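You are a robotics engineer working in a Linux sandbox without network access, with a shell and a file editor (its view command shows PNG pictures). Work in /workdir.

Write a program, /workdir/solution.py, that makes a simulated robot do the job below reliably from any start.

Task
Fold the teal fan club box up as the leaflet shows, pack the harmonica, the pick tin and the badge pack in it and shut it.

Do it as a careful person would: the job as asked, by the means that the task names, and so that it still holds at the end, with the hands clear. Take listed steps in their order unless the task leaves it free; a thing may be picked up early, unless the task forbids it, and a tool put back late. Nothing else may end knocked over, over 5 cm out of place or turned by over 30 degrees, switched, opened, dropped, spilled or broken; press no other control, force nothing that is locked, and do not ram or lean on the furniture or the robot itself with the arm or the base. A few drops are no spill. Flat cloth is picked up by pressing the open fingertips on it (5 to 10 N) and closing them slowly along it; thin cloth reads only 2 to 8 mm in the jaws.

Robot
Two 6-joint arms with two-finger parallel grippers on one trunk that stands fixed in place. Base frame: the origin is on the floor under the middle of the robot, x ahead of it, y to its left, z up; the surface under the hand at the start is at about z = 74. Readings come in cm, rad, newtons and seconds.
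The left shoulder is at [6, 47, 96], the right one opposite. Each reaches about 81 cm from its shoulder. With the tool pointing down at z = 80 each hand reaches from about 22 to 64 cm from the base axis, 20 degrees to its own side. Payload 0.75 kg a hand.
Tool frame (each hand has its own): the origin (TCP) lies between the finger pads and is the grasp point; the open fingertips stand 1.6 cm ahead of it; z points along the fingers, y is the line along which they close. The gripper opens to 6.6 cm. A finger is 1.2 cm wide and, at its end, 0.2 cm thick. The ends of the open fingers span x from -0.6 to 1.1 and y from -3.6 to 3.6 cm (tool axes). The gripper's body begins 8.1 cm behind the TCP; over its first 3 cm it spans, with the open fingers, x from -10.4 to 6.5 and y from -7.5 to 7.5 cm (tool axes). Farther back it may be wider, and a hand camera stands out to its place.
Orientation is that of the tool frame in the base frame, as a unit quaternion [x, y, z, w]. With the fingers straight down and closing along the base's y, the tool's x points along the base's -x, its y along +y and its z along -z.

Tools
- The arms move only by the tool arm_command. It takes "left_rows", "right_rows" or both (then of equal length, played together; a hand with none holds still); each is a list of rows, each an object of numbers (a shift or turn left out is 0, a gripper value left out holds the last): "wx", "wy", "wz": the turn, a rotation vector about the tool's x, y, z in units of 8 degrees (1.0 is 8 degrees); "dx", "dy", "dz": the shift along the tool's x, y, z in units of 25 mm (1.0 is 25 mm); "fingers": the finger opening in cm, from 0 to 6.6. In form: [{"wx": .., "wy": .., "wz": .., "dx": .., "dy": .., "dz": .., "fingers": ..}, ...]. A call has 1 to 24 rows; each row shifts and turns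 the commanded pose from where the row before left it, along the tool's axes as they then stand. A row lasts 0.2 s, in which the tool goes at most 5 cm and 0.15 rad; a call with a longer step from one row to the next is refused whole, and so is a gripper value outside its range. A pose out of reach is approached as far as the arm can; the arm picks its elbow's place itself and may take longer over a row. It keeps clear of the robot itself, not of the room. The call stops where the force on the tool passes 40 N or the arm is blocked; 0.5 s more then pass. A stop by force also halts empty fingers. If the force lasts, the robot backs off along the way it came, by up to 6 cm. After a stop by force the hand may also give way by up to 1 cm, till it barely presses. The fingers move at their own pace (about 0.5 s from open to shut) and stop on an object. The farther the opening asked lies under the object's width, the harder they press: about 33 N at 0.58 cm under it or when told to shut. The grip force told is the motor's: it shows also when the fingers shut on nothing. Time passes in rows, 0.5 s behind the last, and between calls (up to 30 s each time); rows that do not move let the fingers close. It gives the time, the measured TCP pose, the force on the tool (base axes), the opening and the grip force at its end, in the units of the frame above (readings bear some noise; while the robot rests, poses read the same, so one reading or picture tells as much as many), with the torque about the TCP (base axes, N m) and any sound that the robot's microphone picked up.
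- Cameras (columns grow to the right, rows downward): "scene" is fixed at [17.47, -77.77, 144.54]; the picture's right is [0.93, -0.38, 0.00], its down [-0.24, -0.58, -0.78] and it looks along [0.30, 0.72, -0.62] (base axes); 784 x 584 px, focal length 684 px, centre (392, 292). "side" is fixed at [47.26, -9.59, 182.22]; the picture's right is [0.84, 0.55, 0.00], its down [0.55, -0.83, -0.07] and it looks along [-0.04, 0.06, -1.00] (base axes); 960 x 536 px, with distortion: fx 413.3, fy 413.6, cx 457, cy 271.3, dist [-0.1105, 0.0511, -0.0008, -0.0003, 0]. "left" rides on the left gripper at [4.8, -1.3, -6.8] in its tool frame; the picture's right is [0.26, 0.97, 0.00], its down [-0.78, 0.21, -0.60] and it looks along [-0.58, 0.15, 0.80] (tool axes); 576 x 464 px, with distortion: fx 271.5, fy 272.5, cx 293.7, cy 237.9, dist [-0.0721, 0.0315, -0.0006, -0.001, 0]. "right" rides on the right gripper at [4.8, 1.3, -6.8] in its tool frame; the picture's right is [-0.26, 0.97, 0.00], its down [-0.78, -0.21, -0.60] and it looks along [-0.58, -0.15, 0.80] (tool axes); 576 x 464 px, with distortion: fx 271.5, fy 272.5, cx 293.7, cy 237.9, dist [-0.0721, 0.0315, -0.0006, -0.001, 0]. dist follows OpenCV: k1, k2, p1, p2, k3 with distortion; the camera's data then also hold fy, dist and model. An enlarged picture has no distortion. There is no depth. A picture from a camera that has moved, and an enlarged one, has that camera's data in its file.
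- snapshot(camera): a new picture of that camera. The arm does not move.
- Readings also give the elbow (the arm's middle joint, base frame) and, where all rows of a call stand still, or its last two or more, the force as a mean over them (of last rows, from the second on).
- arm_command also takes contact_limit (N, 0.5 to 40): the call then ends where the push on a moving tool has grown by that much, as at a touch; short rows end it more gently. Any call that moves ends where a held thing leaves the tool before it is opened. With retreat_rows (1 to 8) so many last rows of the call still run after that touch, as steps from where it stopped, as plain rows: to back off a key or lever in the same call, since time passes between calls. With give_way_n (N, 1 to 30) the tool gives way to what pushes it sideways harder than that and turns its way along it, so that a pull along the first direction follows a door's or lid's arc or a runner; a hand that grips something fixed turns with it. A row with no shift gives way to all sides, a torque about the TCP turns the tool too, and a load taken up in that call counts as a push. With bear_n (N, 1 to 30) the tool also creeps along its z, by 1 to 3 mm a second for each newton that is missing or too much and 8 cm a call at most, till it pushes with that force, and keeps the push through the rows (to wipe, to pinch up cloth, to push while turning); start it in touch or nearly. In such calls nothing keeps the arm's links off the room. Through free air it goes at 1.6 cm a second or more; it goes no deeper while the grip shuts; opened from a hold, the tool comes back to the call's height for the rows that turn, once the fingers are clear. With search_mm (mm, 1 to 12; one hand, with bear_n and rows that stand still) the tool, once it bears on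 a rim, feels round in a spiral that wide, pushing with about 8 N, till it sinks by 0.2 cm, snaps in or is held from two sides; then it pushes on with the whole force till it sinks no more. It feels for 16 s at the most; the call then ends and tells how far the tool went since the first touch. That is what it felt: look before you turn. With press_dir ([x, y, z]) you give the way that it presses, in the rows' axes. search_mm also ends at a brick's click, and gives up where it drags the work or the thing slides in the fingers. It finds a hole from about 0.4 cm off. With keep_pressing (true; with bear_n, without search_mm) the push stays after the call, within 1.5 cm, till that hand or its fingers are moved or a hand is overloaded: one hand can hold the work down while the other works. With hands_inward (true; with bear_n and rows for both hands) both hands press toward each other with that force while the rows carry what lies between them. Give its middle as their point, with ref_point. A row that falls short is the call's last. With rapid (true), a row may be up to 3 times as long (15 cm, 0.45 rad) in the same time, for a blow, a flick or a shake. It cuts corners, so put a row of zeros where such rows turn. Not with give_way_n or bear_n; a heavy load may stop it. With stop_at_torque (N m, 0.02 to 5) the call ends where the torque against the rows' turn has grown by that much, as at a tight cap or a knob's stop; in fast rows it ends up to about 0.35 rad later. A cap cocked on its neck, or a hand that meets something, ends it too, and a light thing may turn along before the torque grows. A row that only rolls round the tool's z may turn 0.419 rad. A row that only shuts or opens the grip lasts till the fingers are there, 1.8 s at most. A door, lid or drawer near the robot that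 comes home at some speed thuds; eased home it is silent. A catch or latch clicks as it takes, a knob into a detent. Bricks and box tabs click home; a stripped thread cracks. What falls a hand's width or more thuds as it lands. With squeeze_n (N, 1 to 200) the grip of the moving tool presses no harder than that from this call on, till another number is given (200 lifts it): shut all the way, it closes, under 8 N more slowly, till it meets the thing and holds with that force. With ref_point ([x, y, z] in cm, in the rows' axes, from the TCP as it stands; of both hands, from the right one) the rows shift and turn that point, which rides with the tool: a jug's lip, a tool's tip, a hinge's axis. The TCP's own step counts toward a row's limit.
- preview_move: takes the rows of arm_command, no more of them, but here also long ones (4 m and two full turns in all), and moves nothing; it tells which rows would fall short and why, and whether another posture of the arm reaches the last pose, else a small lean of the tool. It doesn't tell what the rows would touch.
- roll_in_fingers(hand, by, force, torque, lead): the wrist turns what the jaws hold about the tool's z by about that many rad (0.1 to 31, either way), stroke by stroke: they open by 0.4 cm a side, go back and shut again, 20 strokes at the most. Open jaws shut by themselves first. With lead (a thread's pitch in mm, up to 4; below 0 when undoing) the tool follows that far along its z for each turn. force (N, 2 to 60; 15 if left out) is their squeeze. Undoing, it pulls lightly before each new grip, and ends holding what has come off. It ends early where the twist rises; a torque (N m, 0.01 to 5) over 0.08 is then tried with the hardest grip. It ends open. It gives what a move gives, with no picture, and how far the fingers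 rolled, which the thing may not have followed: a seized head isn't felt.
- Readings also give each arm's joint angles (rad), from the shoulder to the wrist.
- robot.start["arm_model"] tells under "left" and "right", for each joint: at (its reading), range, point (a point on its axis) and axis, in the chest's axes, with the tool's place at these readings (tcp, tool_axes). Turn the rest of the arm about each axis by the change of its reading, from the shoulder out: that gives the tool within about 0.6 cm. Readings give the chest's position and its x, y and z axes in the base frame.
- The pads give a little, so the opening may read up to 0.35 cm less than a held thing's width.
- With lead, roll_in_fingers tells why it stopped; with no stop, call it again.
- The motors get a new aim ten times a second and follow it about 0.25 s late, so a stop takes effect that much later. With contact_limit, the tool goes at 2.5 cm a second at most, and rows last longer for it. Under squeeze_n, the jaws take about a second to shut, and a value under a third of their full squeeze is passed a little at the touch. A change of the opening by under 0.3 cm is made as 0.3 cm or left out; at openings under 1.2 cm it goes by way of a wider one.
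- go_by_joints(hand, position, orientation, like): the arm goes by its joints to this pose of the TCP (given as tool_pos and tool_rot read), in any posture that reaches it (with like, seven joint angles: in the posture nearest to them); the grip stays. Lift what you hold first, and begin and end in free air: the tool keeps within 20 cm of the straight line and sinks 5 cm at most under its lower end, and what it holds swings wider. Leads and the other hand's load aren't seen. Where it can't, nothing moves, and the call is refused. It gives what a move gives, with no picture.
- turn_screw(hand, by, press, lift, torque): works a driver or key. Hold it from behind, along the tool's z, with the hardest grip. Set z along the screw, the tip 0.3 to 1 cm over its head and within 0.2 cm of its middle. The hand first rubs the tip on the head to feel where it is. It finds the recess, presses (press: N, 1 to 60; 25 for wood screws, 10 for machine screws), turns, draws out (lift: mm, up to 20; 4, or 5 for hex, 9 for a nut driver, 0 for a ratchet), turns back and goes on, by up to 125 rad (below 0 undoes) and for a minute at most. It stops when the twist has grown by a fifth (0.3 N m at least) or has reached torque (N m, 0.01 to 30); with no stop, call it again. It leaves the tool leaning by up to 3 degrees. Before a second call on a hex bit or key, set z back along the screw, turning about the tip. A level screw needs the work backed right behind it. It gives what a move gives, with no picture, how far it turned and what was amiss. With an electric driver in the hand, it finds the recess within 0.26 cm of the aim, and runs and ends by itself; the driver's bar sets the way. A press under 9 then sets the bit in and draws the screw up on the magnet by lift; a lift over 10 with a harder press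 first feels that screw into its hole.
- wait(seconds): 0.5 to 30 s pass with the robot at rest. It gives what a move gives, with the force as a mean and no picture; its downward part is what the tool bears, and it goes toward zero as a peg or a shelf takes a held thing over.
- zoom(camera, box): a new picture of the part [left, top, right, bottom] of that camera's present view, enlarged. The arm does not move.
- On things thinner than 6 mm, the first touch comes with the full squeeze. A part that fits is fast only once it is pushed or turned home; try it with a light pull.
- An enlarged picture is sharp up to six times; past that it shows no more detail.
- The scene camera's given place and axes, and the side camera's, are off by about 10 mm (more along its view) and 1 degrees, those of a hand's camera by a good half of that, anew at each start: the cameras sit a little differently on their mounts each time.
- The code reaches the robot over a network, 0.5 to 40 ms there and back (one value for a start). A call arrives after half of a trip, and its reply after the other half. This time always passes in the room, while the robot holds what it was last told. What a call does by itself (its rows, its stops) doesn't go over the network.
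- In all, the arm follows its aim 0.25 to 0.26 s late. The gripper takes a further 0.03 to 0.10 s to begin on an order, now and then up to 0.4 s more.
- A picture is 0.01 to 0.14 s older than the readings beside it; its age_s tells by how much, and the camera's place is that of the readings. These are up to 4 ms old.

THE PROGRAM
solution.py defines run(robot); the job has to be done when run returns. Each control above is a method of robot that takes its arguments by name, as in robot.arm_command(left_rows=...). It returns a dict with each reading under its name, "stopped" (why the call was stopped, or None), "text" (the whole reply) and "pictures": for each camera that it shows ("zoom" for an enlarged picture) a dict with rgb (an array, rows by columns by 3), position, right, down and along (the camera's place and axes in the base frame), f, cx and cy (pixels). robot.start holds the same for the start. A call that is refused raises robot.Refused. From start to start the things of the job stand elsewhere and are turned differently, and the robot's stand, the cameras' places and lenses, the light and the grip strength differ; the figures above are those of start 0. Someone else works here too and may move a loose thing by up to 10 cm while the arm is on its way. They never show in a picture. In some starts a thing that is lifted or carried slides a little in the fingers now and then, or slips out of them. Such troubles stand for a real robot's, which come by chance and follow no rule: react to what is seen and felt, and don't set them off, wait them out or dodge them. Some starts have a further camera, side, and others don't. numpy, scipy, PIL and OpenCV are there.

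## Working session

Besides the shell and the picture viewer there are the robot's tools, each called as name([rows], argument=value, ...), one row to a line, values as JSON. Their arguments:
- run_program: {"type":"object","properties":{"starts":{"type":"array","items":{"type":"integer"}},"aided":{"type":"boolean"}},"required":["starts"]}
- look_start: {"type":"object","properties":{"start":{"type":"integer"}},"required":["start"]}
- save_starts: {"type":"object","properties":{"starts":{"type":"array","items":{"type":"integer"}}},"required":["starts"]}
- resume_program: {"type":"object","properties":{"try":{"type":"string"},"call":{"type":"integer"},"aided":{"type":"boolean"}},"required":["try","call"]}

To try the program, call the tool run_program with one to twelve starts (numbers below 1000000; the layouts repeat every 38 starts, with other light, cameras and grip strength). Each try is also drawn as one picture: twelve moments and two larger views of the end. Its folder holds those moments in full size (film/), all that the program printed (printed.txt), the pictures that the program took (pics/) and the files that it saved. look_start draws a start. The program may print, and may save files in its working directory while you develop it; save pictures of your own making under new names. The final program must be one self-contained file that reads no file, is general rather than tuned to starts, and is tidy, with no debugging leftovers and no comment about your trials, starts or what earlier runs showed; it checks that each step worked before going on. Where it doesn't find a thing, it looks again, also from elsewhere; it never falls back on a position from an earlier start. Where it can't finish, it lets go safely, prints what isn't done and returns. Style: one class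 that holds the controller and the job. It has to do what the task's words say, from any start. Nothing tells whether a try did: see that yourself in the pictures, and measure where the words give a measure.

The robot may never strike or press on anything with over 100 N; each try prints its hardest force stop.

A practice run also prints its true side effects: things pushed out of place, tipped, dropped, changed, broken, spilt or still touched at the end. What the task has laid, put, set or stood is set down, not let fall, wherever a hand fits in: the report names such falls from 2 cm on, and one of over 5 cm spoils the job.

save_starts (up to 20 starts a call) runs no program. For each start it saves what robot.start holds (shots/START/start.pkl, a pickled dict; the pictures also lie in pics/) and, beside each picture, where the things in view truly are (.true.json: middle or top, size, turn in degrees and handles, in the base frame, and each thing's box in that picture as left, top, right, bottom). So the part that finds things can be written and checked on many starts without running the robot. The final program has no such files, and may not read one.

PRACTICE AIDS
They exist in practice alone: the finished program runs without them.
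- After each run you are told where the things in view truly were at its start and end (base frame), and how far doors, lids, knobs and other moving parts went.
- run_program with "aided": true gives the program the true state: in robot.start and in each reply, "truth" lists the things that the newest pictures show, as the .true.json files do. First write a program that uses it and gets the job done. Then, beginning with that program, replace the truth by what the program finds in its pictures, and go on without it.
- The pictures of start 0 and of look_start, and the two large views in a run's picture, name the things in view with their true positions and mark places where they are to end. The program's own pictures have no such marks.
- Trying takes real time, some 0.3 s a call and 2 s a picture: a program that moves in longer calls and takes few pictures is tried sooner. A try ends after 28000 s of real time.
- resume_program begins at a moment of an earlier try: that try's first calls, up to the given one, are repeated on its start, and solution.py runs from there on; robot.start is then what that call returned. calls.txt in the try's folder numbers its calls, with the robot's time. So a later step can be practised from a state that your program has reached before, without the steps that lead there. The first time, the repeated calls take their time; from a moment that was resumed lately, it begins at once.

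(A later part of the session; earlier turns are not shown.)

run_program(starts=[64,102,58,96,164,59,60,61,62,63,65,94], aided=true)

```text
start 64: the program ran to its end; ended at 1428 s after 829 calls; force stops 1, the hardest at 40 N; side effects: none; picture: runs/077_start64/film.png
truly, at the start (base frame, cm): teal fan club box middle [43.8, -6.3, 74.1], turned 179.0 degrees; harmonica middle [41.4, 26.0, 75.8], turned -117.0 degrees; teal fan club box inside top [43.8, -6.5, 74.3], turned 179.0 degrees; pick tin middle [48.5, 22.4, 75.8], turned -117.0 degrees; badge pack middle [57.0, 18.2, 75.9], turned -117.0 degrees; teal fan club box right side middle [33.2, -6.1, 74.1], turned to -0.0 degrees (shut 90.0, open 0.0); teal fan club box right back ear middle [33.0, -17.2, 74.1], turned to 0.0 degrees (shut 90.0, open 0.0); teal fan club box inner wall middle [44.1, 10.5, 74.1], turned to 0.0 degrees (shut 90.0, open 0.0); picking board middle [49.9, 21.8, 74.4], turned -117.0 degrees; teal fan club box wall top middle [44.1, 7.7, 74.1], turned to -0.0 degrees (shut 90.0, open 0.0); teal fan club box right front ear middle [33.4, 5.1, 74.1], turned to -0.0 degrees (shut 90.0, open 0.0); teal fan club box back wall middle [43.6, -17.5, 74.1], turned to -0.0 degrees (shut 90.0, open 0.0); teal fan club box front wall middle [44.0, 4.9, 74.1], turned to -0.0 degrees (shut 90.0, open 0.0); teal fan club box right lid wing middle [33.8, -28.3, 74.1], turned to 0.0 degrees (shut 90.0, open 0.0); teal fan club box lid middle [43.5, -28.1, 74.1], turned to 0.0 degrees (shut 90.0, open 0.0); teal fan club box left side middle [54.5, -6.5, 74.1], turned to -0.0 degrees (shut 90.0, open 0.0)
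truly, at the end (base frame, cm): teal fan club box middle [35.6, -9.6, 74.1], turned 178.0 degrees; harmonica middle [34.3, -14.6, 75.2], turned -2.0 degrees; teal fan club box inside top [35.6, -9.7, 74.3], turned 178.0 degrees; pick tin middle [32.6, -7.7, 75.2], turned -90.0 degrees; badge pack middle [39.2, -8.0, 75.3], turned 88.0 degrees; teal fan club box right back ear middle [29.9, -17.7, 76.7], turned to 89.4 degrees (shut 90.0, open 0.0); teal fan club box back wall middle [35.3, -18.3, 76.7], turned to 87.4 degrees (shut 90.0, open 0.0); teal fan club box left back ear middle [40.7, -18.1, 76.7], turned to 89.4 degrees (shut 90.0, open 0.0); teal fan club box lid middle [35.6, -10.3, 79.4], turned to 91.2 degrees (shut 90.0, open 0.0); teal fan club box right lid wing middle [27.9, -9.7, 77.4], turned to 91.6 degrees (shut 90.0, open 0.0); teal fan club box right side middle [27.4, -9.3, 76.7], turned to 89.2 degrees (shut 90.0, open 0.0); teal fan club box left lid wing middle [43.3, -10.2, 77.4], turned to 89.4 degrees (shut 90.0, open 0.0); picking board middle [49.9, 21.7, 74.4], turned -117.0 degrees; teal fan club box left side middle [43.8, -9.8, 76.7], turned to 89.2 degrees (shut 90.0, open 0.0); teal fan club box wall top middle [35.8, -1.2, 79.2], turned to 89.2 degrees (shut 90.0, open 0.0); teal fan club box lid flap middle [35.8, -2.0, 77.5], turned to 88.2 degrees (shut 90.0, open 0.0)
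truly, parts that move: teal fan club box right side turns from 90 (shut) to 0 (open) degrees: -0 at the start, -0 to 145.2 on the way, 89.2 at the end; teal fan club box right back ear turns from 90 (shut) to 0 (open) degrees: 0 at the start, -25 to 137.6 on the way, 89.4 at the end; teal fan club box inner wall turns from 90 (shut) to 0 (open) degrees: 0 at the start, 0 to 125.1 on the way, 90 at the end; teal fan club box wall top turns from 90 (shut) to 0 (open) degrees: -0 at the start, -1.4 to 93.9 on the way, 89.2 at the end; teal fan club box right front ear turns from 90 (shut) to 0 (open) degrees: -0 at the start, -25 to 135.1 on the way, 89.6 at the end; teal fan club box back wall turns from 90 (shut) to 0 (open) degrees: -0 at the start, -0.8 to 90.5 on the way, 87.4 at the end; teal fan club box front wall turns from 90 (shut) to 0 (open) degrees: -0 at the start, -0.3 to 94.6 on the way, 89.4 at the end; teal fan club box right lid wing turns from 90 (shut) to 0 (open) degrees: 0 at the start, 0 to 154.6 on the way, 91.6 at the end

start 102: the program ran to its end; ended at 1518 s after 876 calls; force stops 5, the hardest at 48 N; side effects: none; picture: runs/077_start102/film.png
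truly, at the start (base frame, cm): teal fan club box middle [43.8, -6.3, 74.1], turned 179.0 degrees; harmonica middle [41.4, 26.0, 75.8], turned -117.0 degrees; teal fan club box inside top [43.8, -6.5, 74.3], turned 179.0 degrees; pick tin middle [48.5, 22.4, 75.8], turned -117.0 degrees; badge pack middle [57.0, 18.2, 75.9], turned -117.0 degrees; picking board middle [49.9, 21.8, 74.4], turned -117.0 degrees; teal fan club box inner wall middle [44.1, 10.5, 74.1], turned to 0.0 degrees (shut 90.0, open 0.0); teal fan club box wall top middle [44.1, 7.7, 74.1], turned to -0.0 degrees (shut 90.0, open 0.0); teal fan club box front wall middle [44.0, 4.9, 74.1], turned to -0.0 degrees (shut 90.0, open 0.0); teal fan club box right front ear middle [33.4, 5.1, 74.1], turned to -0.0 degrees (shut 90.0, open 0.0); teal fan club box right side middle [33.2, -6.1, 74.1], turned to -0.0 degrees (shut 90.0, open 0.0); teal fan club box left front ear middle [54.7, 4.8, 74.1], turned to -0.0 degrees (shut 90.0, open 0.0); teal fan club box right back ear middle [33.0, -17.2, 74.1], turned to 0.0 degrees (shut 90.0, open 0.0); teal fan club box back wall middle [43.6, -17.5, 74.1], turned to -0.0 degrees (shut 90.0, open 0.0); teal fan club box right lid wing middle [33.8, -28.3, 74.1], turned to 0.0 degrees (shut 90.0, open 0.0); teal fan club box left side middle [54.5, -6.5, 74.1], turned to -0.0 degrees (shut 90.0, open 0.0)
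truly, at the end (base frame, cm): teal fan club box middle [35.5, -10.3, 74.1], turned 178.0 degrees; harmonica middle [34.1, -14.8, 75.2], turned 0.0 degrees; teal fan club box inside top [35.5, -10.4, 74.3], turned 178.0 degrees; pick tin middle [32.2, -8.1, 75.2], turned -89.0 degrees; badge pack middle [38.8, -8.6, 75.3], turned 90.0 degrees; teal fan club box right back ear middle [29.8, -18.4, 76.7], turned to 89.4 degrees (shut 90.0, open 0.0); teal fan club box back wall middle [35.2, -19.0, 76.7], turned to 87.4 degrees (shut 90.0, open 0.0); teal fan club box left back ear middle [40.6, -18.8, 76.7], turned to 89.4 degrees (shut 90.0, open 0.0); teal fan club box lid middle [35.5, -11.0, 79.3], turned to 91.3 degrees (shut 90.0, open 0.0); teal fan club box right lid wing middle [27.8, -10.4, 77.4], turned to 90.0 degrees (shut 90.0, open 0.0); teal fan club box right side middle [27.3, -10.0, 76.7], turned to 89.5 degrees (shut 90.0, open 0.0); teal fan club box left lid wing middle [43.1, -10.9, 77.4], turned to 90.6 degrees (shut 90.0, open 0.0); picking board middle [49.9, 21.7, 74.4], turned -117.0 degrees; teal fan club box left side middle [43.7, -10.5, 76.7], turned to 89.5 degrees (shut 90.0, open 0.0); teal fan club box wall top middle [35.8, -1.9, 79.1], turned to 91.4 degrees (shut 90.0, open 0.0); teal fan club box lid flap middle [35.7, -2.8, 77.5], turned to 88.1 degrees (shut 90.0, open 0.0)
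truly, parts that move: teal fan club box inner wall turns from 90 (shut) to 0 (open) degrees: 0 at the start, -0.1 to 122.4 on the way, 87.8 at the end; teal fan club box wall top turns from 90 (shut) to 0 (open) degrees: -0 at the start, -5.4 to 94 on the way, 91.4 at the end; teal fan club box front wall turns from 90 (shut) to 0 (open) degrees: -0 at the start, -3.2 to 94.1 on the way, 89.4 at the end; teal fan club box right front ear turns from 90 (shut) to 0 (open) degrees: -0 at the start, -13.9 to 137.8 on the way, 89.6 at the end; teal fan club box right side turns from 90 (shut) to 0 (open) degrees: -0 at the start, -0 to 141.2 on the way, 89.5 at the end; teal fan club box left front ear turns from 90 (shut) to 0 (open) degrees: -0 at the start, -17.7 to 141.1 on the way, 89.6 at the end; teal fan club box right back ear turns from 90 (shut) to 0 (open) degrees: 0 at the start, -13.8 to 140.6 on the way, 89.4 at the end; teal fan club box back wall turns from 90 (shut) to 0 (open) degrees: -0 at the start, -1.3 to 90.5 on the way, 87.4 at the end

start 58: the program ran to its end; ended at 1613 s after 940 calls; force stops 3, the hardest at 43 N; side effects: none; picture: runs/077_start58/film.png
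truly, at the start (base frame, cm): teal fan club box middle [50.0, -20.2, 74.1], turned -158.0 degrees; harmonica middle [58.2, 21.0, 75.8], turned 127.0 degrees; teal fan club box inside top [50.0, -20.4, 74.3], turned -158.0 degrees; pick tin middle [51.8, 16.3, 75.8], turned 127.0 degrees; badge pack middle [44.2, 10.6, 75.9], turned 127.0 degrees; teal fan club box right side middle [40.1, -24.1, 74.1], turned to -0.0 degrees (shut 90.0, open 0.0); teal fan club box right front ear middle [35.9, -13.7, 74.1], turned to -0.0 degrees (shut 90.0, open 0.0); teal fan club box front wall middle [45.9, -9.8, 74.1], turned to -0.0 degrees (shut 90.0, open 0.0); teal fan club box right back ear middle [44.2, -34.5, 74.1], turned to 0.0 degrees (shut 90.0, open 0.0); teal fan club box wall top middle [44.8, -7.2, 74.1], turned to -0.0 degrees (shut 90.0, open 0.0); teal fan club box inner wall middle [43.8, -4.6, 74.1], turned to 0.0 degrees (shut 90.0, open 0.0); teal fan club box back wall middle [54.1, -30.6, 74.1], turned to -0.0 degrees (shut 90.0, open 0.0); teal fan club box left side middle [59.9, -16.3, 74.1], turned to -0.0 degrees (shut 90.0, open 0.0); teal fan club box left front ear middle [55.7, -5.8, 74.1], turned to -0.0 degrees (shut 90.0, open 0.0); picking board middle [50.6, 15.4, 74.4], turned 127.0 degrees; teal fan club box left back ear middle [64.0, -26.6, 74.1], turned to 0.0 degrees (shut 90.0, open 0.0)
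truly, at the end (base frame, cm): teal fan club box middle [35.4, -9.8, 74.1], turned 178.0 degrees; harmonica middle [34.8, -15.1, 75.2], turned 179.0 degrees; teal fan club box inside top [35.4, -10.0, 74.3], turned 178.0 degrees; pick tin middle [32.4, -7.9, 75.2], turned 91.0 degrees; badge pack middle [38.8, -7.6, 75.3], turned 88.0 degrees; teal fan club box right back ear middle [29.8, -18.0, 76.7], turned to 89.4 degrees (shut 90.0, open 0.0); teal fan club box back wall middle [35.1, -18.6, 76.7], turned to 87.3 degrees (shut 90.0, open 0.0); teal fan club box left back ear middle [40.5, -18.3, 76.7], turned to 89.4 degrees (shut 90.0, open 0.0); teal fan club box lid middle [35.4, -10.5, 79.5], turned to 90.2 degrees (shut 90.0, open 0.0); teal fan club box right lid wing middle [27.7, -9.9, 77.6], turned to 90.1 degrees (shut 90.0, open 0.0); teal fan club box right side middle [27.2, -9.6, 76.7], turned to 89.2 degrees (shut 90.0, open 0.0); teal fan club box left lid wing middle [43.0, -10.3, 77.6], turned to 91.9 degrees (shut 90.0, open 0.0); teal fan club box left side middle [43.6, -10.0, 76.7], turned to 89.2 degrees (shut 90.0, open 0.0); teal fan club box wall top middle [35.6, -1.4, 79.2], turned to 89.3 degrees (shut 90.0, open 0.0); picking board middle [50.6, 15.4, 74.4], turned 127.0 degrees; teal fan club box lid flap middle [35.6, -2.3, 77.8], turned to 88.9 degrees (shut 90.0, open 0.0)
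truly, parts that move: teal fan club box right side turns from 90 (shut) to 0 (open) degrees: -0 at the start, -0 to 142.4 on the way, 89.2 at the end; teal fan club box right front ear turns from 90 (shut) to 0 (open) degrees: -0 at the start, -17.6 to 137.3 on the way, 89.6 at the end; teal fan club box front wall turns from 90 (shut) to 0 (open) degrees: -0 at the start, -1.7 to 97.1 on the way, 89.4 at the end; teal fan club box right back ear turns from 90 (shut) to 0 (open) degrees: 0 at the start, -17.5 to 136.3 on the way, 89.4 at the end; teal fan club box wall top turns from 90 (shut) to 0 (open) degrees: -0 at the start, -3.8 to 94 on the way, 89.3 at the end; teal fan club box inner wall turns from 90 (shut) to 0 (open) degrees: 0 at the start, -0.2 to 125.4 on the way, 89.9 at the end; teal fan club box back wall turns from 90 (shut) to 0 (open) degrees: -0 at the start, -1.2 to 90.5 on the way, 87.3 at the end; teal fan club box left side turns from 90 (shut) to 0 (open) degrees: -0 at the start, -0 to 141.3 on the way, 89.2 at the end

start 96: the program ran to its end; ended at 1567 s after 936 calls; force stops 3, the hardest at 47 N; side effects: none; picture: runs/077_start96/film.png
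truly, at the start (base frame, cm): teal fan club box middle [50.0, -20.2, 74.1], turned -158.0 degrees; harmonica middle [58.2, 21.0, 75.8], turned 127.0 degrees; teal fan club box inside top [50.0, -20.4, 74.3], turned -158.0 degrees; pick tin middle [51.8, 16.3, 75.8], turned 127.0 degrees; badge pack middle [44.2, 10.6, 75.9], turned 127.0 degrees; teal fan club box right front ear middle [35.9, -13.7, 74.1], turned to -0.0 degrees (shut 90.0, open 0.0); teal fan club box right side middle [40.1, -24.1, 74.1], turned to -0.0 degrees (shut 90.0, open 0.0); picking board middle [50.6, 15.4, 74.4], turned 127.0 degrees; teal fan club box front wall middle [45.9, -9.8, 74.1], turned to -0.0 degrees (shut 90.0, open 0.0); teal fan club box wall top middle [44.8, -7.2, 74.1], turned to -0.0 degrees (shut 90.0, open 0.0); teal fan club box inner wall middle [43.8, -4.6, 74.1], turned to 0.0 degrees (shut 90.0, open 0.0); teal fan club box right back ear middle [44.2, -34.5, 74.1], turned to 0.0 degrees (shut 90.0, open 0.0); teal fan club box left front ear middle [55.7, -5.8, 74.1], turned to -0.0 degrees (shut 90.0, open 0.0); teal fan club box back wall middle [54.1, -30.6, 74.1], turned to -0.0 degrees (shut 90.0, open 0.0); teal fan club box left side middle [59.9, -16.3, 74.1], turned to -0.0 degrees (shut 90.0, open 0.0); teal fan club box left back ear middle [64.0, -26.6, 74.1], turned to 0.0 degrees (shut 90.0, open 0.0)
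truly, at the end (base frame, cm): teal fan club box middle [36.1, -9.6, 74.1], turned 179.0 degrees; harmonica middle [35.3, -15.1, 75.2], turned 179.0 degrees; teal fan club box inside top [36.1, -9.8, 74.3], turned 179.0 degrees; pick tin middle [32.8, -8.1, 75.2], turned 91.0 degrees; badge pack middle [39.3, -7.9, 75.3], turned 89.0 degrees; teal fan club box right back ear middle [30.5, -17.9, 76.7], turned to 89.4 degrees (shut 90.0, open 0.0); teal fan club box back wall middle [35.9, -18.4, 76.7], turned to 87.4 degrees (shut 90.0, open 0.0); teal fan club box left back ear middle [41.3, -18.1, 76.7], turned to 89.4 degrees (shut 90.0, open 0.0); teal fan club box lid middle [36.1, -10.4, 79.2], turned to 92.1 degrees (shut 90.0, open 0.0); teal fan club box right lid wing middle [28.4, -9.8, 77.3], turned to 90.3 degrees (shut 90.0, open 0.0); teal fan club box right side middle [27.9, -9.4, 76.7], turned to 89.5 degrees (shut 90.0, open 0.0); teal fan club box left lid wing middle [43.8, -10.2, 77.3], turned to 90.1 degrees (shut 90.0, open 0.0); teal fan club box left side middle [44.3, -9.8, 76.7], turned to 89.5 degrees (shut 90.0, open 0.0); picking board middle [50.7, 15.7, 74.4], turned 126.0 degrees; teal fan club box wall top middle [36.3, -1.3, 79.1], turned to 91.3 degrees (shut 90.0, open 0.0); teal fan club box lid flap middle [36.3, -2.1, 77.2], turned to 87.5 degrees (shut 90.0, open 0.0)
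truly, parts that move: teal fan club box right front ear turns from 90 (shut) to 0 (open) degrees: -0 at the start, -15.8 to 136.9 on the way, 89.6 at the end; teal fan club box right side turns from 90 (shut) to 0 (open) degrees: -0 at the start, -0 to 141.9 on the way, 89.5 at the end; teal fan club box front wall turns from 90 (shut) to 0 (open) degrees: -0 at the start, -3.1 to 94.6 on the way, 89.4 at the end; teal fan club box wall top turns from 90 (shut) to 0 (open) degrees: -0 at the start, -1.6 to 94.1 on the way, 91.3 at the end; teal fan club box inner wall turns from 90 (shut) to 0 (open) degrees: 0 at the start, -0.5 to 122.7 on the way, 87.9 at the end; teal fan club box right back ear turns from 90 (shut) to 0 (open) degrees: 0 at the start, -15.8 to 139.1 on the way, 89.4 at the end; teal fan club box left front ear turns from 90 (shut) to 0 (open) degrees: -0 at the start, -17.4 to 140.2 on the way, 89.6 at the end; teal fan club box back wall turns from 90 (shut) to 0 (open) degrees: -0 at the start, -1.6 to 90.5 on the way, 87.4 at the end

start 164: the program ran to its end; ended at 1559 s after 905 calls; force stops 3, the hardest at 40 N; side effects: none; picture: runs/077_start164/film.png
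truly, at the start (base frame, cm): teal fan club box middle [48.5, -21.3, 74.2], turned 158.0 degrees; harmonica middle [40.3, 20.1, 75.8], turned -94.0 degrees; teal fan club box inside top [48.4, -21.5, 74.3], turned 158.0 degrees; pick tin middle [48.3, 19.5, 75.8], turned -94.0 degrees; badge pack middle [57.7, 18.8, 75.9], turned -94.0 degrees; teal fan club box right side middle [38.6, -17.2, 74.2], turned to -0.0 degrees (shut 90.0, open 0.0); teal fan club box right front ear middle [42.9, -6.9, 74.2], turned to -0.0 degrees (shut 90.0, open 0.0); teal fan club box right back ear middle [34.4, -27.5, 74.2], turned to -0.0 degrees (shut 90.0, open 0.0); teal fan club box front wall middle [52.7, -11.0, 74.2], turned to -0.0 degrees (shut 90.0, open 0.0); teal fan club box wall top middle [53.8, -8.4, 74.2], turned to -0.0 degrees (shut 90.0, open 0.0); teal fan club box back wall middle [44.2, -31.7, 74.2], turned to -0.1 degrees (shut 90.0, open 0.0); teal fan club box inner wall middle [54.9, -5.8, 74.2], turned to 0.0 degrees (shut 90.0, open 0.0); teal fan club box right lid wing middle [31.1, -38.1, 74.1], turned to 0.0 degrees (shut 90.0, open 0.0); picking board middle [49.8, 19.4, 74.4], turned -94.0 degrees; teal fan club box left side middle [58.3, -25.4, 74.2], turned to -0.0 degrees (shut 90.0, open 0.0); teal fan club box left front ear middle [62.6, -15.0, 74.2], turned to -0.0 degrees (shut 90.0, open 0.0)
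truly, at the end (base frame, cm): teal fan club box middle [36.4, -10.4, 74.1], turned 178.0 degrees; harmonica middle [35.7, -15.2, 75.2], turned -5.0 degrees; teal fan club box inside top [36.4, -10.6, 74.3], turned 178.0 degrees; pick tin middle [33.3, -8.6, 75.2], turned -86.0 degrees; badge pack middle [39.6, -8.9, 75.3], turned -92.0 degrees; teal fan club box right back ear middle [30.8, -18.6, 76.7], turned to 89.4 degrees (shut 90.0, open 0.0); teal fan club box back wall middle [36.1, -19.2, 76.7], turned to 87.4 degrees (shut 90.0, open 0.0); teal fan club box left back ear middle [41.5, -18.9, 76.7], turned to 89.4 degrees (shut 90.0, open 0.0); teal fan club box lid middle [36.3, -11.1, 79.4], turned to 91.1 degrees (shut 90.0, open 0.0); teal fan club box right lid wing middle [28.7, -10.6, 77.4], turned to 92.2 degrees (shut 90.0, open 0.0); teal fan club box right side middle [28.2, -10.2, 76.7], turned to 89.5 degrees (shut 90.0, open 0.0); teal fan club box left lid wing middle [44.0, -11.0, 77.4], turned to 92.6 degrees (shut 90.0, open 0.0); picking board middle [49.8, 19.4, 74.4], turned -94.0 degrees; teal fan club box left side middle [44.5, -10.6, 76.7], turned to 89.5 degrees (shut 90.0, open 0.0); teal fan club box wall top middle [36.6, -2.1, 79.1], turned to 91.7 degrees (shut 90.0, open 0.0); teal fan club box lid flap middle [36.6, -2.9, 77.5], turned to 88.3 degrees (shut 90.0, open 0.0)
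truly, parts that move: teal fan club box right side turns from 90 (shut) to 0 (open) degrees: -0 at the start, -0 to 143.1 on the way, 89.5 at the end; teal fan club box right front ear turns from 90 (shut) to 0 (open) degrees: -0 at the start, -19.2 to 138.5 on the way, 89.6 at the end; teal fan club box right back ear turns from 90 (shut) to 0 (open) degrees: -0 at the start, -19.2 to 143.4 on the way, 89.4 at the end; teal fan club box front wall turns from 90 (shut) to 0 (open) degrees: -0 at the start, -1.6 to 95.4 on the way, 89.4 at the end; teal fan club box wall top turns from 90 (shut) to 0 (open) degrees: -0 at the start, -3.7 to 94.1 on the way, 91.7 at the end; teal fan club box back wall turns from 90 (shut) to 0 (open) degrees: -0.1 at the start, -1.3 to 90.5 on the way, 87.4 at the end; teal fan club box inner wall turns from 90 (shut) to 0 (open) degrees: 0 at the start, -0.1 to 123.1 on the way, 87.5 at the end; teal fan club box right lid wing turns from 90 (shut) to 0 (open) degrees: 0 at the start, 0 to 155.5 on the way, 92.2 at the end

start 59: the program ran to its end; ended at 1463 s after 862 calls; force stops 0; side effects: none; picture: runs/077_start59/film.png
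truly, at the start (base frame, cm): teal fan club box middle [31.5, -18.3, 74.2], turned -164.0 degrees; harmonica middle [48.4, 26.2, 75.8], turned 137.0 degrees; teal fan club box inside top [31.5, -18.4, 74.3], turned -164.0 degrees; pick tin middle [43.0, 20.3, 75.8], turned 137.0 degrees; badge pack middle [36.5, 13.3, 75.9], turned 137.0 degrees; picking board middle [41.9, 19.2, 74.4], turned 137.0 degrees; teal fan club box front wall middle [28.3, -7.5, 74.2], turned to -0.0 degrees (shut 90.0, open 0.0); teal fan club box left side middle [41.7, -15.3, 74.2], turned to -0.0 degrees (shut 90.0, open 0.0); teal fan club box left front ear middle [38.5, -4.5, 74.2], turned to -0.0 degrees (shut 90.0, open 0.0); teal fan club box wall top middle [27.5, -4.8, 74.2], turned to -0.0 degrees (shut 90.0, open 0.0); teal fan club box inner wall middle [26.7, -2.1, 74.2], turned to 0.0 degrees (shut 90.0, open 0.0); teal fan club box right side middle [21.2, -21.3, 74.2], turned to -0.0 degrees (shut 90.0, open 0.0); teal fan club box right front ear middle [18.1, -10.5, 74.2], turned to -0.0 degrees (shut 90.0, open 0.0); teal fan club box back wall middle [34.6, -29.0, 74.2], turned to -0.1 degrees (shut 90.0, open 0.0); teal fan club box left back ear middle [44.8, -26.0, 74.2], turned to -0.0 degrees (shut 90.0, open 0.0); teal fan club box right back ear middle [24.4, -31.9, 74.2], turned to -0.0 degrees (shut 90.0, open 0.0)
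truly, at the end (base frame, cm): teal fan club box middle [35.9, -9.8, 74.1], turned -180.0 degrees; harmonica middle [35.2, -15.0, 75.2], turned 180.0 degrees; teal fan club box inside top [35.9, -9.9, 74.3], turned -180.0 degrees; pick tin middle [32.8, -7.9, 75.2], turned -86.0 degrees; badge pack middle [39.2, -8.0, 75.3], turned -90.0 degrees; teal fan club box right back ear middle [30.6, -18.1, 76.7], turned to 89.4 degrees (shut 90.0, open 0.0); teal fan club box back wall middle [35.9, -18.6, 76.7], turned to 87.4 degrees (shut 90.0, open 0.0); teal fan club box left back ear middle [41.3, -18.1, 76.7], turned to 89.4 degrees (shut 90.0, open 0.0); teal fan club box lid middle [35.9, -10.5, 79.3], turned to 91.7 degrees (shut 90.0, open 0.0); picking board middle [42.0, 19.2, 74.4], turned 137.0 degrees; teal fan club box right lid wing middle [28.4, -10.2, 77.3], turned to 93.6 degrees (shut 90.0, open 0.0); teal fan club box right side middle [27.8, -9.8, 76.7], turned to 89.5 degrees (shut 90.0, open 0.0); teal fan club box left lid wing middle [43.6, -10.1, 77.3], turned to 90.1 degrees (shut 90.0, open 0.0); teal fan club box left side middle [44.1, -9.8, 76.7], turned to 89.5 degrees (shut 90.0, open 0.0); teal fan club box wall top middle [35.9, -1.4, 79.1], turned to 91.2 degrees (shut 90.0, open 0.0); teal fan club box lid flap middle [35.9, -2.3, 77.4], turned to 87.8 degrees (shut 90.0, open 0.0)
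truly, parts that move: teal fan club box front wall turns from 90 (shut) to 0 (open) degrees: -0 at the start, -3.6 to 95 on the way, 89.4 at the end; teal fan club box left side turns from 90 (shut) to 0 (open) degrees: -0 at the start, -0 to 141.4 on the way, 89.5 at the end; teal fan club box left front ear turns from 90 (shut) to 0 (open) degrees: -0 at the start, -14.2 to 143 on the way, 89.6 at the end; teal fan club box wall top turns from 90 (shut) to 0 (open) degrees: -0 at the start, -3.3 to 94.3 on the way, 91.2 at the end; teal fan club box inner wall turns from 90 (shut) to 0 (open) degrees: 0 at the start, 0 to 123.5 on the way, 88 at the end; teal fan club box right side turns from 90 (shut) to 0 (open) degrees: -0 at the start, -0 to 142.6 on the way, 89.5 at the end; teal fan club box right front ear turns from 90 (shut) to 0 (open) degrees: -0 at the start, -17.9 to 137 on the way, 89.6 at the end; teal fan club box back wall turns from 90 (shut) to 0 (open) degrees: -0.1 at the start, -1.5 to 90.5 on the way, 87.4 at the end

start 60: the program ran to its end; ended at 1499 s after 774 calls; force stops 3, the hardest at 42 N; side effects: none; picture: runs/077_start60/film.png
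truly, at the start (base frame, cm): teal fan club box middle [30.9, -23.3, 74.2], turned -178.0 degrees; harmonica middle [31.0, 12.9, 75.8], turned -48.0 degrees; teal fan club box inside top [30.9, -23.4, 74.3], turned -178.0 degrees; pick tin middle [36.9, 18.3, 75.8], turned -48.0 degrees; badge pack middle [44.0, 24.6, 75.9], turned -48.0 degrees; teal fan club box front wall middle [30.5, -12.1, 74.2], turned to -0.0 degrees (shut 90.0, open 0.0); teal fan club box wall top middle [30.4, -9.3, 74.2], turned to -0.0 degrees (shut 90.0, open 0.0); teal fan club box inner wall middle [30.3, -6.5, 74.2], turned to 0.0 degrees (shut 90.0, open 0.0); teal fan club box left front ear middle [41.1, -11.7, 74.2], turned to -0.0 degrees (shut 90.0, open 0.0); teal fan club box right front ear middle [19.9, -12.4, 74.2], turned to -0.0 degrees (shut 90.0, open 0.0); teal fan club box left side middle [41.5, -22.9, 74.2], turned to -0.0 degrees (shut 90.0, open 0.0); picking board middle [38.0, 19.3, 74.4], turned -48.0 degrees; teal fan club box right side middle [20.2, -23.6, 74.2], turned to -0.0 degrees (shut 90.0, open 0.0); teal fan club box back wall middle [31.2, -34.4, 74.2], turned to -0.1 degrees (shut 90.0, open 0.0); teal fan club box left back ear middle [41.9, -34.0, 74.2], turned to -0.0 degrees (shut 90.0, open 0.0); teal fan club box right back ear middle [20.6, -34.7, 74.2], turned to -0.0 degrees (shut 90.0, open 0.0)
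truly, at the end (base frame, cm): teal fan club box middle [44.1, -17.9, 74.2], turned -175.0 degrees; harmonica middle [31.0, 12.9, 75.8], turned -48.0 degrees; teal fan club box inside top [44.1, -18.0, 74.3], turned -175.0 degrees; pick tin middle [36.9, 18.3, 75.8], turned -48.0 degrees; badge pack middle [44.0, 24.6, 75.9], turned -48.0 degrees; teal fan club box right back ear middle [34.6, -29.8, 75.0], turned to -0.7 degrees (shut 90.0, open 0.0); teal fan club box right lid wing middle [36.3, -40.8, 74.2], turned to 0.6 degrees (shut 90.0, open 0.0); teal fan club box right side middle [33.6, -18.7, 75.1], turned to 21.1 degrees (shut 90.0, open 0.0); picking board middle [38.0, 19.3, 74.4], turned -48.0 degrees; teal fan club box back wall middle [45.0, -29.0, 74.1], turned to 0.0 degrees (shut 90.0, open 0.0); teal fan club box lid middle [45.9, -39.6, 74.1], turned to 0.0 degrees (shut 90.0, open 0.0); teal fan club box left back ear middle [53.7, -28.2, 76.6], turned to -6.9 degrees (shut 90.0, open 0.0); teal fan club box right front ear middle [32.7, -7.5, 75.1], turned to 0.0 degrees (shut 90.0, open 0.0); teal fan club box left side middle [52.5, -17.2, 76.7], turned to 84.2 degrees (shut 90.0, open 0.0); teal fan club box lid flap middle [46.7, -49.8, 74.2], turned to 0.0 degrees (shut 90.0, open 0.0); teal fan club box left lid wing middle [55.5, -39.2, 74.2], turned to 0.1 degrees (shut 90.0, open 0.0)
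truly, parts that move: teal fan club box front wall turns from 90 (shut) to 0 (open) degrees: -0 at the start, -1.8 to 1.6 on the way, -0 at the end; teal fan club box wall top turns from 90 (shut) to 0 (open) degrees: -0 at the start, -3.9 to 21.9 on the way, 5 at the end; teal fan club box inner wall turns from 90 (shut) to 0 (open) degrees: 0 at the start, -0.1 to 98.7 on the way, 50.5 at the end; teal fan club box left front ear turns from 90 (shut) to 0 (open) degrees: -0 at the start, -22.1 to -0 on the way, -7 at the end; teal fan club box right front ear turns from 90 (shut) to 0 (open) degrees: -0 at the start, -0 to 0.4 on the way, 0 at the end; teal fan club box left side turns from 90 (shut) to 0 (open) degrees: -0 at the start, -0 to 144.2 on the way, 84.2 at the end; teal fan club box right side turns from 90 (shut) to 0 (open) degrees: -0 at the start, -0 to 60.1 on the way, 21.1 at the end; teal fan club box back wall turns from 90 (shut) to 0 (open) degrees: -0.1 at the start, -0.1 to 3.3 on the way, 0 at the end

start 61: the program ran to its end; ended at 1457 s after 873 calls; force stops 2, the hardest at 40 N; side effects: none; picture: runs/077_start61/film.png
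truly, at the start (base frame, cm): teal fan club box middle [44.8, -10.5, 74.1], turned -172.0 degrees; harmonica middle [29.8, 28.2, 75.8], turned -88.0 degrees; teal fan club box inside top [44.8, -10.7, 74.3], turned -172.0 degrees; pick tin middle [37.8, 28.5, 75.8], turned -88.0 degrees; badge pack middle [47.3, 28.9, 75.9], turned -88.0 degrees; teal fan club box right front ear middle [32.7, -0.8, 74.1], turned to -0.0 degrees (shut 90.0, open 0.0); teal fan club box right side middle [34.3, -11.9, 74.1], turned to -0.0 degrees (shut 90.0, open 0.0); picking board middle [39.3, 28.5, 74.4], turned -88.0 degrees; teal fan club box front wall middle [43.3, 0.6, 74.1], turned to -0.0 degrees (shut 90.0, open 0.0); teal fan club box wall top middle [42.9, 3.4, 74.1], turned to -0.0 degrees (shut 90.0, open 0.0); teal fan club box inner wall middle [42.5, 6.2, 74.1], turned to 0.0 degrees (shut 90.0, open 0.0); teal fan club box right back ear middle [35.8, -23.0, 74.1], turned to 0.0 degrees (shut 90.0, open 0.0); teal fan club box back wall middle [46.3, -21.6, 74.1], turned to -0.0 degrees (shut 90.0, open 0.0); teal fan club box left front ear middle [53.8, 2.1, 74.1], turned to -0.0 degrees (shut 90.0, open 0.0); teal fan club box left side middle [55.4, -9.0, 74.1], turned to -0.0 degrees (shut 90.0, open 0.0); teal fan club box right lid wing middle [38.3, -33.7, 74.1], turned to 0.0 degrees (shut 90.0, open 0.0)
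truly, at the end (base frame, cm): teal fan club box middle [35.2, -9.2, 74.1], turned -179.0 degrees; harmonica middle [34.5, -14.4, 75.2], turned -180.0 degrees; teal fan club box inside top [35.2, -9.4, 74.3], turned -179.0 degrees; pick tin middle [32.1, -7.3, 75.2], turned 93.0 degrees; badge pack middle [38.5, -7.5, 75.3], turned -88.0 degrees; teal fan club box right back ear middle [30.0, -17.6, 76.7], turned to 89.4 degrees (shut 90.0, open 0.0); teal fan club box back wall middle [35.3, -18.0, 76.7], turned to 87.4 degrees (shut 90.0, open 0.0); picking board middle [39.3, 28.5, 74.4], turned -88.0 degrees; teal fan club box left back ear middle [40.7, -17.5, 76.7], turned to 89.4 degrees (shut 90.0, open 0.0); teal fan club box lid middle [35.2, -9.9, 79.3], turned to 91.3 degrees (shut 90.0, open 0.0); teal fan club box right lid wing middle [27.6, -9.7, 77.4], turned to 92.1 degrees (shut 90.0, open 0.0); teal fan club box right side middle [27.0, -9.3, 76.7], turned to 89.2 degrees (shut 90.0, open 0.0); teal fan club box left lid wing middle [42.9, -9.4, 77.4], turned to 91.9 degrees (shut 90.0, open 0.0); teal fan club box left side middle [43.4, -9.1, 76.7], turned to 89.2 degrees (shut 90.0, open 0.0); teal fan club box wall top middle [35.1, -0.9, 79.2], turned to 89.0 degrees (shut 90.0, open 0.0); teal fan club box lid flap middle [35.1, -1.7, 77.5], turned to 88.2 degrees (shut 90.0, open 0.0)
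truly, parts that move: teal fan club box right front ear turns from 90 (shut) to 0 (open) degrees: -0 at the start, -19.1 to 136.8 on the way, 89.6 at the end; teal fan club box right side turns from 90 (shut) to 0 (open) degrees: -0 at the start, -0 to 143 on the way, 89.2 at the end; teal fan club box front wall turns from 90 (shut) to 0 (open) degrees: -0 at the start, -1.4 to 94.9 on the way, 89.4 at the end; teal fan club box wall top turns from 90 (shut) to 0 (open) degrees: -0 at the start, -3.4 to 94 on the way, 89 at the end; teal fan club box inner wall turns from 90 (shut) to 0 (open) degrees: 0 at the start, 0 to 126.8 on the way, 90.2 at the end; teal fan club box right back ear turns from 90 (shut) to 0 (open) degrees: 0 at the start, -19.1 to 135.9 on the way, 89.4 at the end; teal fan club box back wall turns from 90 (shut) to 0 (open) degrees: -0 at the start, -1 to 90.5 on the way, 87.4 at the end; teal fan club box left front ear turns from 90 (shut) to 0 (open) degrees: -0 at the start, -23.2 to 139.2 on the way, 89.6 at the end

start 62: the program ran to its end; ended at 1485 s after 852 calls; force stops 1, the hardest at 40 N; side effects: none; picture: runs/077_start62/film.png
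truly, at the start (base frame, cm): teal fan club box middle [47.3, -9.2, 74.1], turned -178.0 degrees; harmonica middle [37.2, 32.5, 75.8], turned -141.0 degrees; teal fan club box inside top [47.4, -9.4, 74.3], turned -178.0 degrees; pick tin middle [42.3, 26.4, 75.8], turned -141.0 degrees; badge pack middle [48.3, 19.0, 75.9], turned -141.0 degrees; teal fan club box right side middle [36.7, -9.5, 74.1], turned to -0.0 degrees (shut 90.0, open 0.0); teal fan club box right back ear middle [37.0, -20.7, 74.1], turned to 0.0 degrees (shut 90.0, open 0.0); teal fan club box right front ear middle [36.4, 1.7, 74.1], turned to -0.0 degrees (shut 90.0, open 0.0); teal fan club box back wall middle [47.7, -20.4, 74.1], turned to -0.0 degrees (shut 90.0, open 0.0); teal fan club box front wall middle [47.0, 1.9, 74.1], turned to -0.0 degrees (shut 90.0, open 0.0); teal fan club box right lid wing middle [38.4, -31.7, 74.1], turned to 0.0 degrees (shut 90.0, open 0.0); teal fan club box wall top middle [46.9, 4.8, 74.1], turned to -0.0 degrees (shut 90.0, open 0.0); picking board middle [43.2, 25.2, 74.4], turned -141.0 degrees; teal fan club box inner wall middle [46.9, 7.6, 74.1], turned to 0.0 degrees (shut 90.0, open 0.0); teal fan club box lid middle [48.0, -31.0, 74.1], turned to 0.0 degrees (shut 90.0, open 0.0); teal fan club box left side middle [58.0, -8.9, 74.1], turned to -0.0 degrees (shut 90.0, open 0.0)
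truly, at the end (base frame, cm): teal fan club box middle [35.6, -10.0, 74.1], turned 178.0 degrees; harmonica middle [34.5, -15.4, 75.2], turned -2.0 degrees; teal fan club box inside top [35.6, -10.2, 74.3], turned 178.0 degrees; pick tin middle [32.4, -7.7, 75.2], turned 91.0 degrees; badge pack middle [38.9, -8.2, 75.3], turned 89.0 degrees; teal fan club box right back ear middle [29.9, -18.1, 76.7], turned to 89.5 degrees (shut 90.0, open 0.0); teal fan club box back wall middle [35.2, -18.7, 76.7], turned to 88.3 degrees (shut 90.0, open 0.0); teal fan club box left back ear middle [40.6, -18.6, 76.7], turned to 89.5 degrees (shut 90.0, open 0.0); picking board middle [43.3, 25.3, 74.4], turned -140.0 degrees; teal fan club box lid middle [35.5, -10.7, 79.2], turned to 91.5 degrees (shut 90.0, open 0.0); teal fan club box right lid wing middle [27.8, -10.0, 77.2], turned to 88.6 degrees (shut 90.0, open 0.0); teal fan club box right side middle [27.4, -9.7, 76.7], turned to 89.2 degrees (shut 90.0, open 0.0); teal fan club box left lid wing middle [43.3, -10.6, 77.2], turned to 90.1 degrees (shut 90.0, open 0.0); teal fan club box left side middle [43.8, -10.3, 76.7], turned to 89.2 degrees (shut 90.0, open 0.0); teal fan club box wall top middle [35.9, -1.7, 79.2], turned to 88.7 degrees (shut 90.0, open 0.0); teal fan club box lid flap middle [35.9, -2.5, 77.2], turned to 88.3 degrees (shut 90.0, open 0.0)
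truly, parts that move: teal fan club box right side turns from 90 (shut) to 0 (open) degrees: -0 at the start, -0 to 145.1 on the way, 89.2 at the end; teal fan club box right back ear turns from 90 (shut) to 0 (open) degrees: 0 at the start, -24.8 to 135.5 on the way, 89.5 at the end; teal fan club box right front ear turns from 90 (shut) to 0 (open) degrees: -0 at the start, -24.8 to 134.7 on the way, 89.6 at the end; teal fan club box back wall turns from 90 (shut) to 0 (open) degrees: -0 at the start, -1.5 to 90.5 on the way, 88.3 at the end; teal fan club box front wall turns from 90 (shut) to 0 (open) degrees: -0 at the start, -1.1 to 93.4 on the way, 89.4 at the end; teal fan club box right lid wing turns from 90 (shut) to 0 (open) degrees: 0 at the start, 0 to 149.7 on the way, 88.6 at the end; teal fan club box wall top turns from 90 (shut) to 0 (open) degrees: -0 at the start, -2.9 to 94 on the way, 88.7 at the end; teal fan club box inner wall turns from 90 (shut) to 0 (open) degrees: 0 at the start, 0 to 123.9 on the way, 90.5 at the end

start 63: the program ran to its end; ended at 1393 s after 825 calls; force stops 2, the hardest at 40 N; side effects: none; picture: runs/077_start63/film.png
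truly, at the start (base frame, cm): teal fan club box middle [26.0, -24.5, 74.2], turned 178.0 degrees; harmonica middle [35.7, 4.5, 75.8], turned 4.0 degrees; teal fan club box inside top [26.0, -24.7, 74.3], turned 178.0 degrees; pick tin middle [35.1, 12.5, 75.8], turned 4.0 degrees; badge pack middle [34.4, 22.0, 75.9], turned 4.0 degrees; fan club box leaflet middle [60.1, -17.3, 87.3], turned -93.0 degrees; teal fan club box left back ear middle [36.3, -35.9, 74.2], turned to -0.0 degrees (shut 90.0, open 0.0); teal fan club box left side middle [36.7, -24.8, 74.2], turned to -0.0 degrees (shut 90.0, open 0.0); picking board middle [35.0, 14.0, 74.4], turned 4.0 degrees; teal fan club box left lid wing middle [35.0, -46.9, 74.1], turned to 0.0 degrees (shut 90.0, open 0.0); teal fan club box inner wall middle [26.5, -7.7, 74.2], turned to 0.0 degrees (shut 90.0, open 0.0); teal fan club box left front ear middle [36.9, -13.5, 74.2], turned to -0.0 degrees (shut 90.0, open 0.0); teal fan club box wall top middle [26.4, -10.5, 74.2], turned to -0.0 degrees (shut 90.0, open 0.0); teal fan club box back wall middle [25.7, -35.7, 74.2], turned to -0.1 degrees (shut 90.0, open 0.0); teal fan club box front wall middle [26.3, -13.3, 74.2], turned to -0.0 degrees (shut 90.0, open 0.0); teal fan club box lid middle [25.4, -46.3, 74.1], turned to 0.1 degrees (shut 90.0, open 0.0)
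truly, at the end (base frame, cm): teal fan club box middle [35.0, -10.1, 74.1], turned 178.0 degrees; harmonica middle [33.2, -13.7, 75.2], turned 0.0 degrees; teal fan club box inside top [35.0, -10.3, 74.3], turned 178.0 degrees; pick tin middle [32.4, -8.2, 75.2], turned -92.0 degrees; badge pack middle [38.4, -8.5, 76.3], turned 86.0 degrees; teal fan club box right back ear middle [29.4, -18.3, 76.7], turned to 89.4 degrees (shut 90.0, open 0.0); teal fan club box back wall middle [34.7, -18.9, 76.7], turned to 87.3 degrees (shut 90.0, open 0.0); teal fan club box left back ear middle [40.1, -18.6, 76.7], turned to 89.4 degrees (shut 90.0, open 0.0); teal fan club box lid middle [35.0, -10.8, 79.4], turned to 90.8 degrees (shut 90.0, open 0.0); picking board middle [35.0, 14.3, 74.4], turned 4.0 degrees; teal fan club box right lid wing middle [27.3, -10.2, 77.5], turned to 89.4 degrees (shut 90.0, open 0.0); teal fan club box right side middle [26.9, -9.8, 76.7], turned to 89.5 degrees (shut 90.0, open 0.0); teal fan club box left lid wing middle [42.6, -10.7, 77.5], turned to 94.8 degrees (shut 90.0, open 0.0); teal fan club box left side middle [43.2, -10.4, 76.7], turned to 89.5 degrees (shut 90.0, open 0.0); teal fan club box wall top middle [35.3, -1.8, 79.1], turned to 91.4 degrees (shut 90.0, open 0.0); teal fan club box lid flap middle [35.3, -2.6, 77.6], turned to 88.5 degrees (shut 90.0, open 0.0)
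truly, parts that move: teal fan club box left back ear turns from 90 (shut) to 0 (open) degrees: -0 at the start, -22.7 to 140.5 on the way, 89.4 at the end; teal fan club box left side turns from 90 (shut) to 0 (open) degrees: -0 at the start, -0 to 144.4 on the way, 89.5 at the end; teal fan club box left lid wing turns from 90 (shut) to 0 (open) degrees: 0 at the start, 0 to 159.8 on the way, 94.8 at the end; teal fan club box inner wall turns from 90 (shut) to 0 (open) degrees: 0 at the start, 0 to 123.2 on the way, 87.8 at the end; teal fan club box left front ear turns from 90 (shut) to 0 (open) degrees: -0 at the start, -22.7 to 138.7 on the way, 89.6 at the end; teal fan club box wall top turns from 90 (shut) to 0 (open) degrees: -0 at the start, -4 to 94 on the way, 91.4 at the end; teal fan club box back wall turns from 90 (shut) to 0 (open) degrees: -0.1 at the start, -1 to 90.5 on the way, 87.3 at the end; teal fan club box front wall turns from 90 (shut) to 0 (open) degrees: -0 at the start, -1.9 to 93.9 on the way, 89.4 at the end

start 65: the program ran to its end; ended at 1448 s after 835 calls; force stops 3, the hardest at 40 N; side effects: none; picture: runs/077_start65/film.png
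truly, at the start (base frame, cm): teal fan club box middle [29.1, -14.2, 74.1], turned -180.0 degrees; harmonica middle [32.1, 18.8, 75.8], turned -40.0 degrees; teal fan club box inside top [29.1, -14.3, 74.3], turned -180.0 degrees; pick tin middle [37.2, 24.9, 75.8], turned -40.0 degrees; badge pack middle [43.3, 32.2, 75.9], turned -40.0 degrees; picking board middle [38.2, 26.1, 74.4], turned -40.0 degrees; teal fan club box front wall middle [29.0, -3.0, 74.1], turned to -0.0 degrees (shut 90.0, open 0.0); teal fan club box left front ear middle [39.7, -2.9, 74.1], turned to -0.0 degrees (shut 90.0, open 0.0); teal fan club box left side middle [39.7, -14.1, 74.1], turned to -0.0 degrees (shut 90.0, open 0.0); teal fan club box wall top middle [29.0, -0.1, 74.1], turned to -0.0 degrees (shut 90.0, open 0.0); teal fan club box inner wall middle [29.0, 2.6, 74.1], turned to 0.0 degrees (shut 90.0, open 0.0); teal fan club box right front ear middle [18.4, -3.0, 74.1], turned to -0.0 degrees (shut 90.0, open 0.0); teal fan club box right side middle [18.4, -14.2, 74.1], turned to -0.0 degrees (shut 90.0, open 0.0); teal fan club box back wall middle [29.1, -25.3, 74.1], turned to -0.0 degrees (shut 90.0, open 0.0); teal fan club box left back ear middle [39.8, -25.3, 74.1], turned to 0.0 degrees (shut 90.0, open 0.0); teal fan club box right back ear middle [18.5, -25.3, 74.1], turned to 0.0 degrees (shut 90.0, open 0.0)
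truly, at the end (base frame, cm): teal fan club box middle [35.4, -10.2, 74.1], turned 179.0 degrees; harmonica middle [33.5, -15.0, 75.2], turned 178.0 degrees; teal fan club box inside top [35.4, -10.4, 74.3], turned 179.0 degrees; pick tin middle [32.5, -8.0, 75.2], turned 91.0 degrees; badge pack middle [38.9, -8.8, 75.3], turned -91.0 degrees; teal fan club box right back ear middle [29.8, -18.4, 76.7], turned to 89.4 degrees (shut 90.0, open 0.0); teal fan club box back wall middle [35.2, -19.0, 76.7], turned to 87.3 degrees (shut 90.0, open 0.0); picking board middle [38.2, 26.1, 74.4], turned -40.0 degrees; teal fan club box left back ear middle [40.6, -18.7, 76.7], turned to 89.4 degrees (shut 90.0, open 0.0); teal fan club box lid middle [35.4, -10.9, 79.4], turned to 90.9 degrees (shut 90.0, open 0.0); teal fan club box right lid wing middle [27.7, -10.3, 77.5], turned to 90.6 degrees (shut 90.0, open 0.0); teal fan club box right side middle [27.3, -10.0, 76.7], turned to 89.4 degrees (shut 90.0, open 0.0); teal fan club box left lid wing middle [43.0, -10.7, 77.5], turned to 92.7 degrees (shut 90.0, open 0.0); teal fan club box left side middle [43.6, -10.4, 76.7], turned to 89.4 degrees (shut 90.0, open 0.0); teal fan club box wall top middle [35.6, -1.8, 79.2], turned to 90.5 degrees (shut 90.0, open 0.0); teal fan club box lid flap middle [35.6, -2.7, 77.6], turned to 88.5 degrees (shut 90.0, open 0.0)
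truly, parts that move: teal fan club box front wall turns from 90 (shut) to 0 (open) degrees: -0 at the start, -3.5 to 93.3 on the way, 89.4 at the end; teal fan club box left front ear turns from 90 (shut) to 0 (open) degrees: -0 at the start, -21.8 to 137.4 on the way, 89.6 at the end; teal fan club box left side turns from 90 (shut) to 0 (open) degrees: -0 at the start, -0 to 144 on the way, 89.4 at the end; teal fan club box wall top turns from 90 (shut) to 0 (open) degrees: -0 at the start, -3.7 to 94.7 on the way, 90.5 at the end; teal fan club box inner wall turns from 90 (shut) to 0 (open) degrees: 0 at the start, 0 to 122.5 on the way, 88.7 at the end; teal fan club box right front ear turns from 90 (shut) to 0 (open) degrees: -0 at the start, -17.9 to 134.8 on the way, 89.6 at the end; teal fan club box right side turns from 90 (shut) to 0 (open) degrees: -0 at the start, -0 to 142.6 on the way, 89.4 at the end; teal fan club box back wall turns from 90 (shut) to 0 (open) degrees: -0 at the start, -1.3 to 90.5 on the way, 87.3 at the end

start 94: the program ran to its end; ended at 1437 s after 841 calls; force stops 0; side effects: none; picture: runs/077_start94/film.png
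truly, at the start (base frame, cm): teal fan club box middle [35.0, -10.2, 74.1], turned -178.0 degrees; harmonica middle [46.8, 38.4, 75.8], turned 146.0 degrees; teal fan club box inside top [35.0, -10.4, 74.3], turned -178.0 degrees; pick tin middle [42.3, 31.7, 75.8], turned 146.0 degrees; badge pack middle [37.0, 23.9, 75.9], turned 146.0 degrees; teal fan club box front wall middle [34.7, 0.9, 74.1], turned to -0.0 degrees (shut 90.0, open 0.0); teal fan club box wall top middle [34.6, 3.8, 74.1], turned to -0.0 degrees (shut 90.0, open 0.0); teal fan club box inner wall middle [34.5, 6.6, 74.1], turned to 0.0 degrees (shut 90.0, open 0.0); teal fan club box right side middle [24.4, -10.6, 74.1], turned to -0.0 degrees (shut 90.0, open 0.0); teal fan club box left side middle [45.7, -9.9, 74.1], turned to -0.0 degrees (shut 90.0, open 0.0); teal fan club box right front ear middle [24.0, 0.7, 74.1], turned to -0.0 degrees (shut 90.0, open 0.0); teal fan club box left front ear middle [45.3, 1.4, 74.1], turned to -0.0 degrees (shut 90.0, open 0.0); teal fan club box back wall middle [35.4, -21.4, 74.1], turned to -0.0 degrees (shut 90.0, open 0.0); teal fan club box right back ear middle [24.8, -21.7, 74.1], turned to 0.0 degrees (shut 90.0, open 0.0); teal fan club box left back ear middle [46.0, -21.0, 74.1], turned to 0.0 degrees (shut 90.0, open 0.0); picking board middle [41.5, 30.5, 74.4], turned 146.0 degrees
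truly, at the end (base frame, cm): teal fan club box middle [35.0, -9.7, 74.1], turned 179.0 degrees; harmonica middle [34.5, -15.0, 75.2], turned 179.0 degrees; teal fan club box inside top [35.0, -9.9, 74.3], turned 179.0 degrees; pick tin middle [31.8, -8.0, 75.2], turned 91.0 degrees; badge pack middle [38.3, -8.2, 75.3], turned -90.0 degrees; teal fan club box right back ear middle [29.5, -18.0, 76.7], turned to 89.4 degrees (shut 90.0, open 0.0); teal fan club box back wall middle [34.9, -18.5, 76.7], turned to 87.3 degrees (shut 90.0, open 0.0); picking board middle [41.5, 30.5, 74.4], turned 146.0 degrees; teal fan club box left back ear middle [40.3, -18.1, 76.7], turned to 89.4 degrees (shut 90.0, open 0.0); teal fan club box lid middle [35.0, -10.4, 79.5], turned to 90.4 degrees (shut 90.0, open 0.0); teal fan club box right lid wing middle [27.3, -9.9, 77.5], turned to 90.6 degrees (shut 90.0, open 0.0); teal fan club box right side middle [26.8, -9.6, 76.7], turned to 89.5 degrees (shut 90.0, open 0.0); teal fan club box left lid wing middle [42.6, -10.2, 77.5], turned to 93.3 degrees (shut 90.0, open 0.0); teal fan club box left side middle [43.2, -9.8, 76.7], turned to 89.5 degrees (shut 90.0, open 0.0); teal fan club box wall top middle [35.1, -1.4, 79.1], turned to 91.4 degrees (shut 90.0, open 0.0); teal fan club box lid flap middle [35.1, -2.2, 77.7], turned to 88.8 degrees (shut 90.0, open 0.0)
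truly, parts that move: teal fan club box front wall turns from 90 (shut) to 0 (open) degrees: -0 at the start, -2.2 to 93.7 on the way, 89.4 at the end; teal fan club box wall top turns from 90 (shut) to 0 (open) degrees: -0 at the start, -2.9 to 94 on the way, 91.4 at the end; teal fan club box inner wall turns from 90 (shut) to 0 (open) degrees: 0 at the start, 0 to 122.3 on the way, 87.7 at the end; teal fan club box right side turns from 90 (shut) to 0 (open) degrees: -0 at the start, -0 to 141.1 on the way, 89.5 at the end; teal fan club box left side turns from 90 (shut) to 0 (open) degrees: -0 at the start, -0 to 142.6 on the way, 89.5 at the end; teal fan club box right front ear turns from 90 (shut) to 0 (open) degrees: -0 at the start, -13.5 to 139.9 on the way, 89.6 at the end; teal fan club box left front ear turns from 90 (shut) to 0 (open) degrees: -0 at the start, -17.9 to 145.3 on the way, 89.6 at the end; teal fan club box back wall turns from 90 (shut) to 0 (open) degrees: -0 at the start, -1.3 to 90.5 on the way, 87.3 at the end
```

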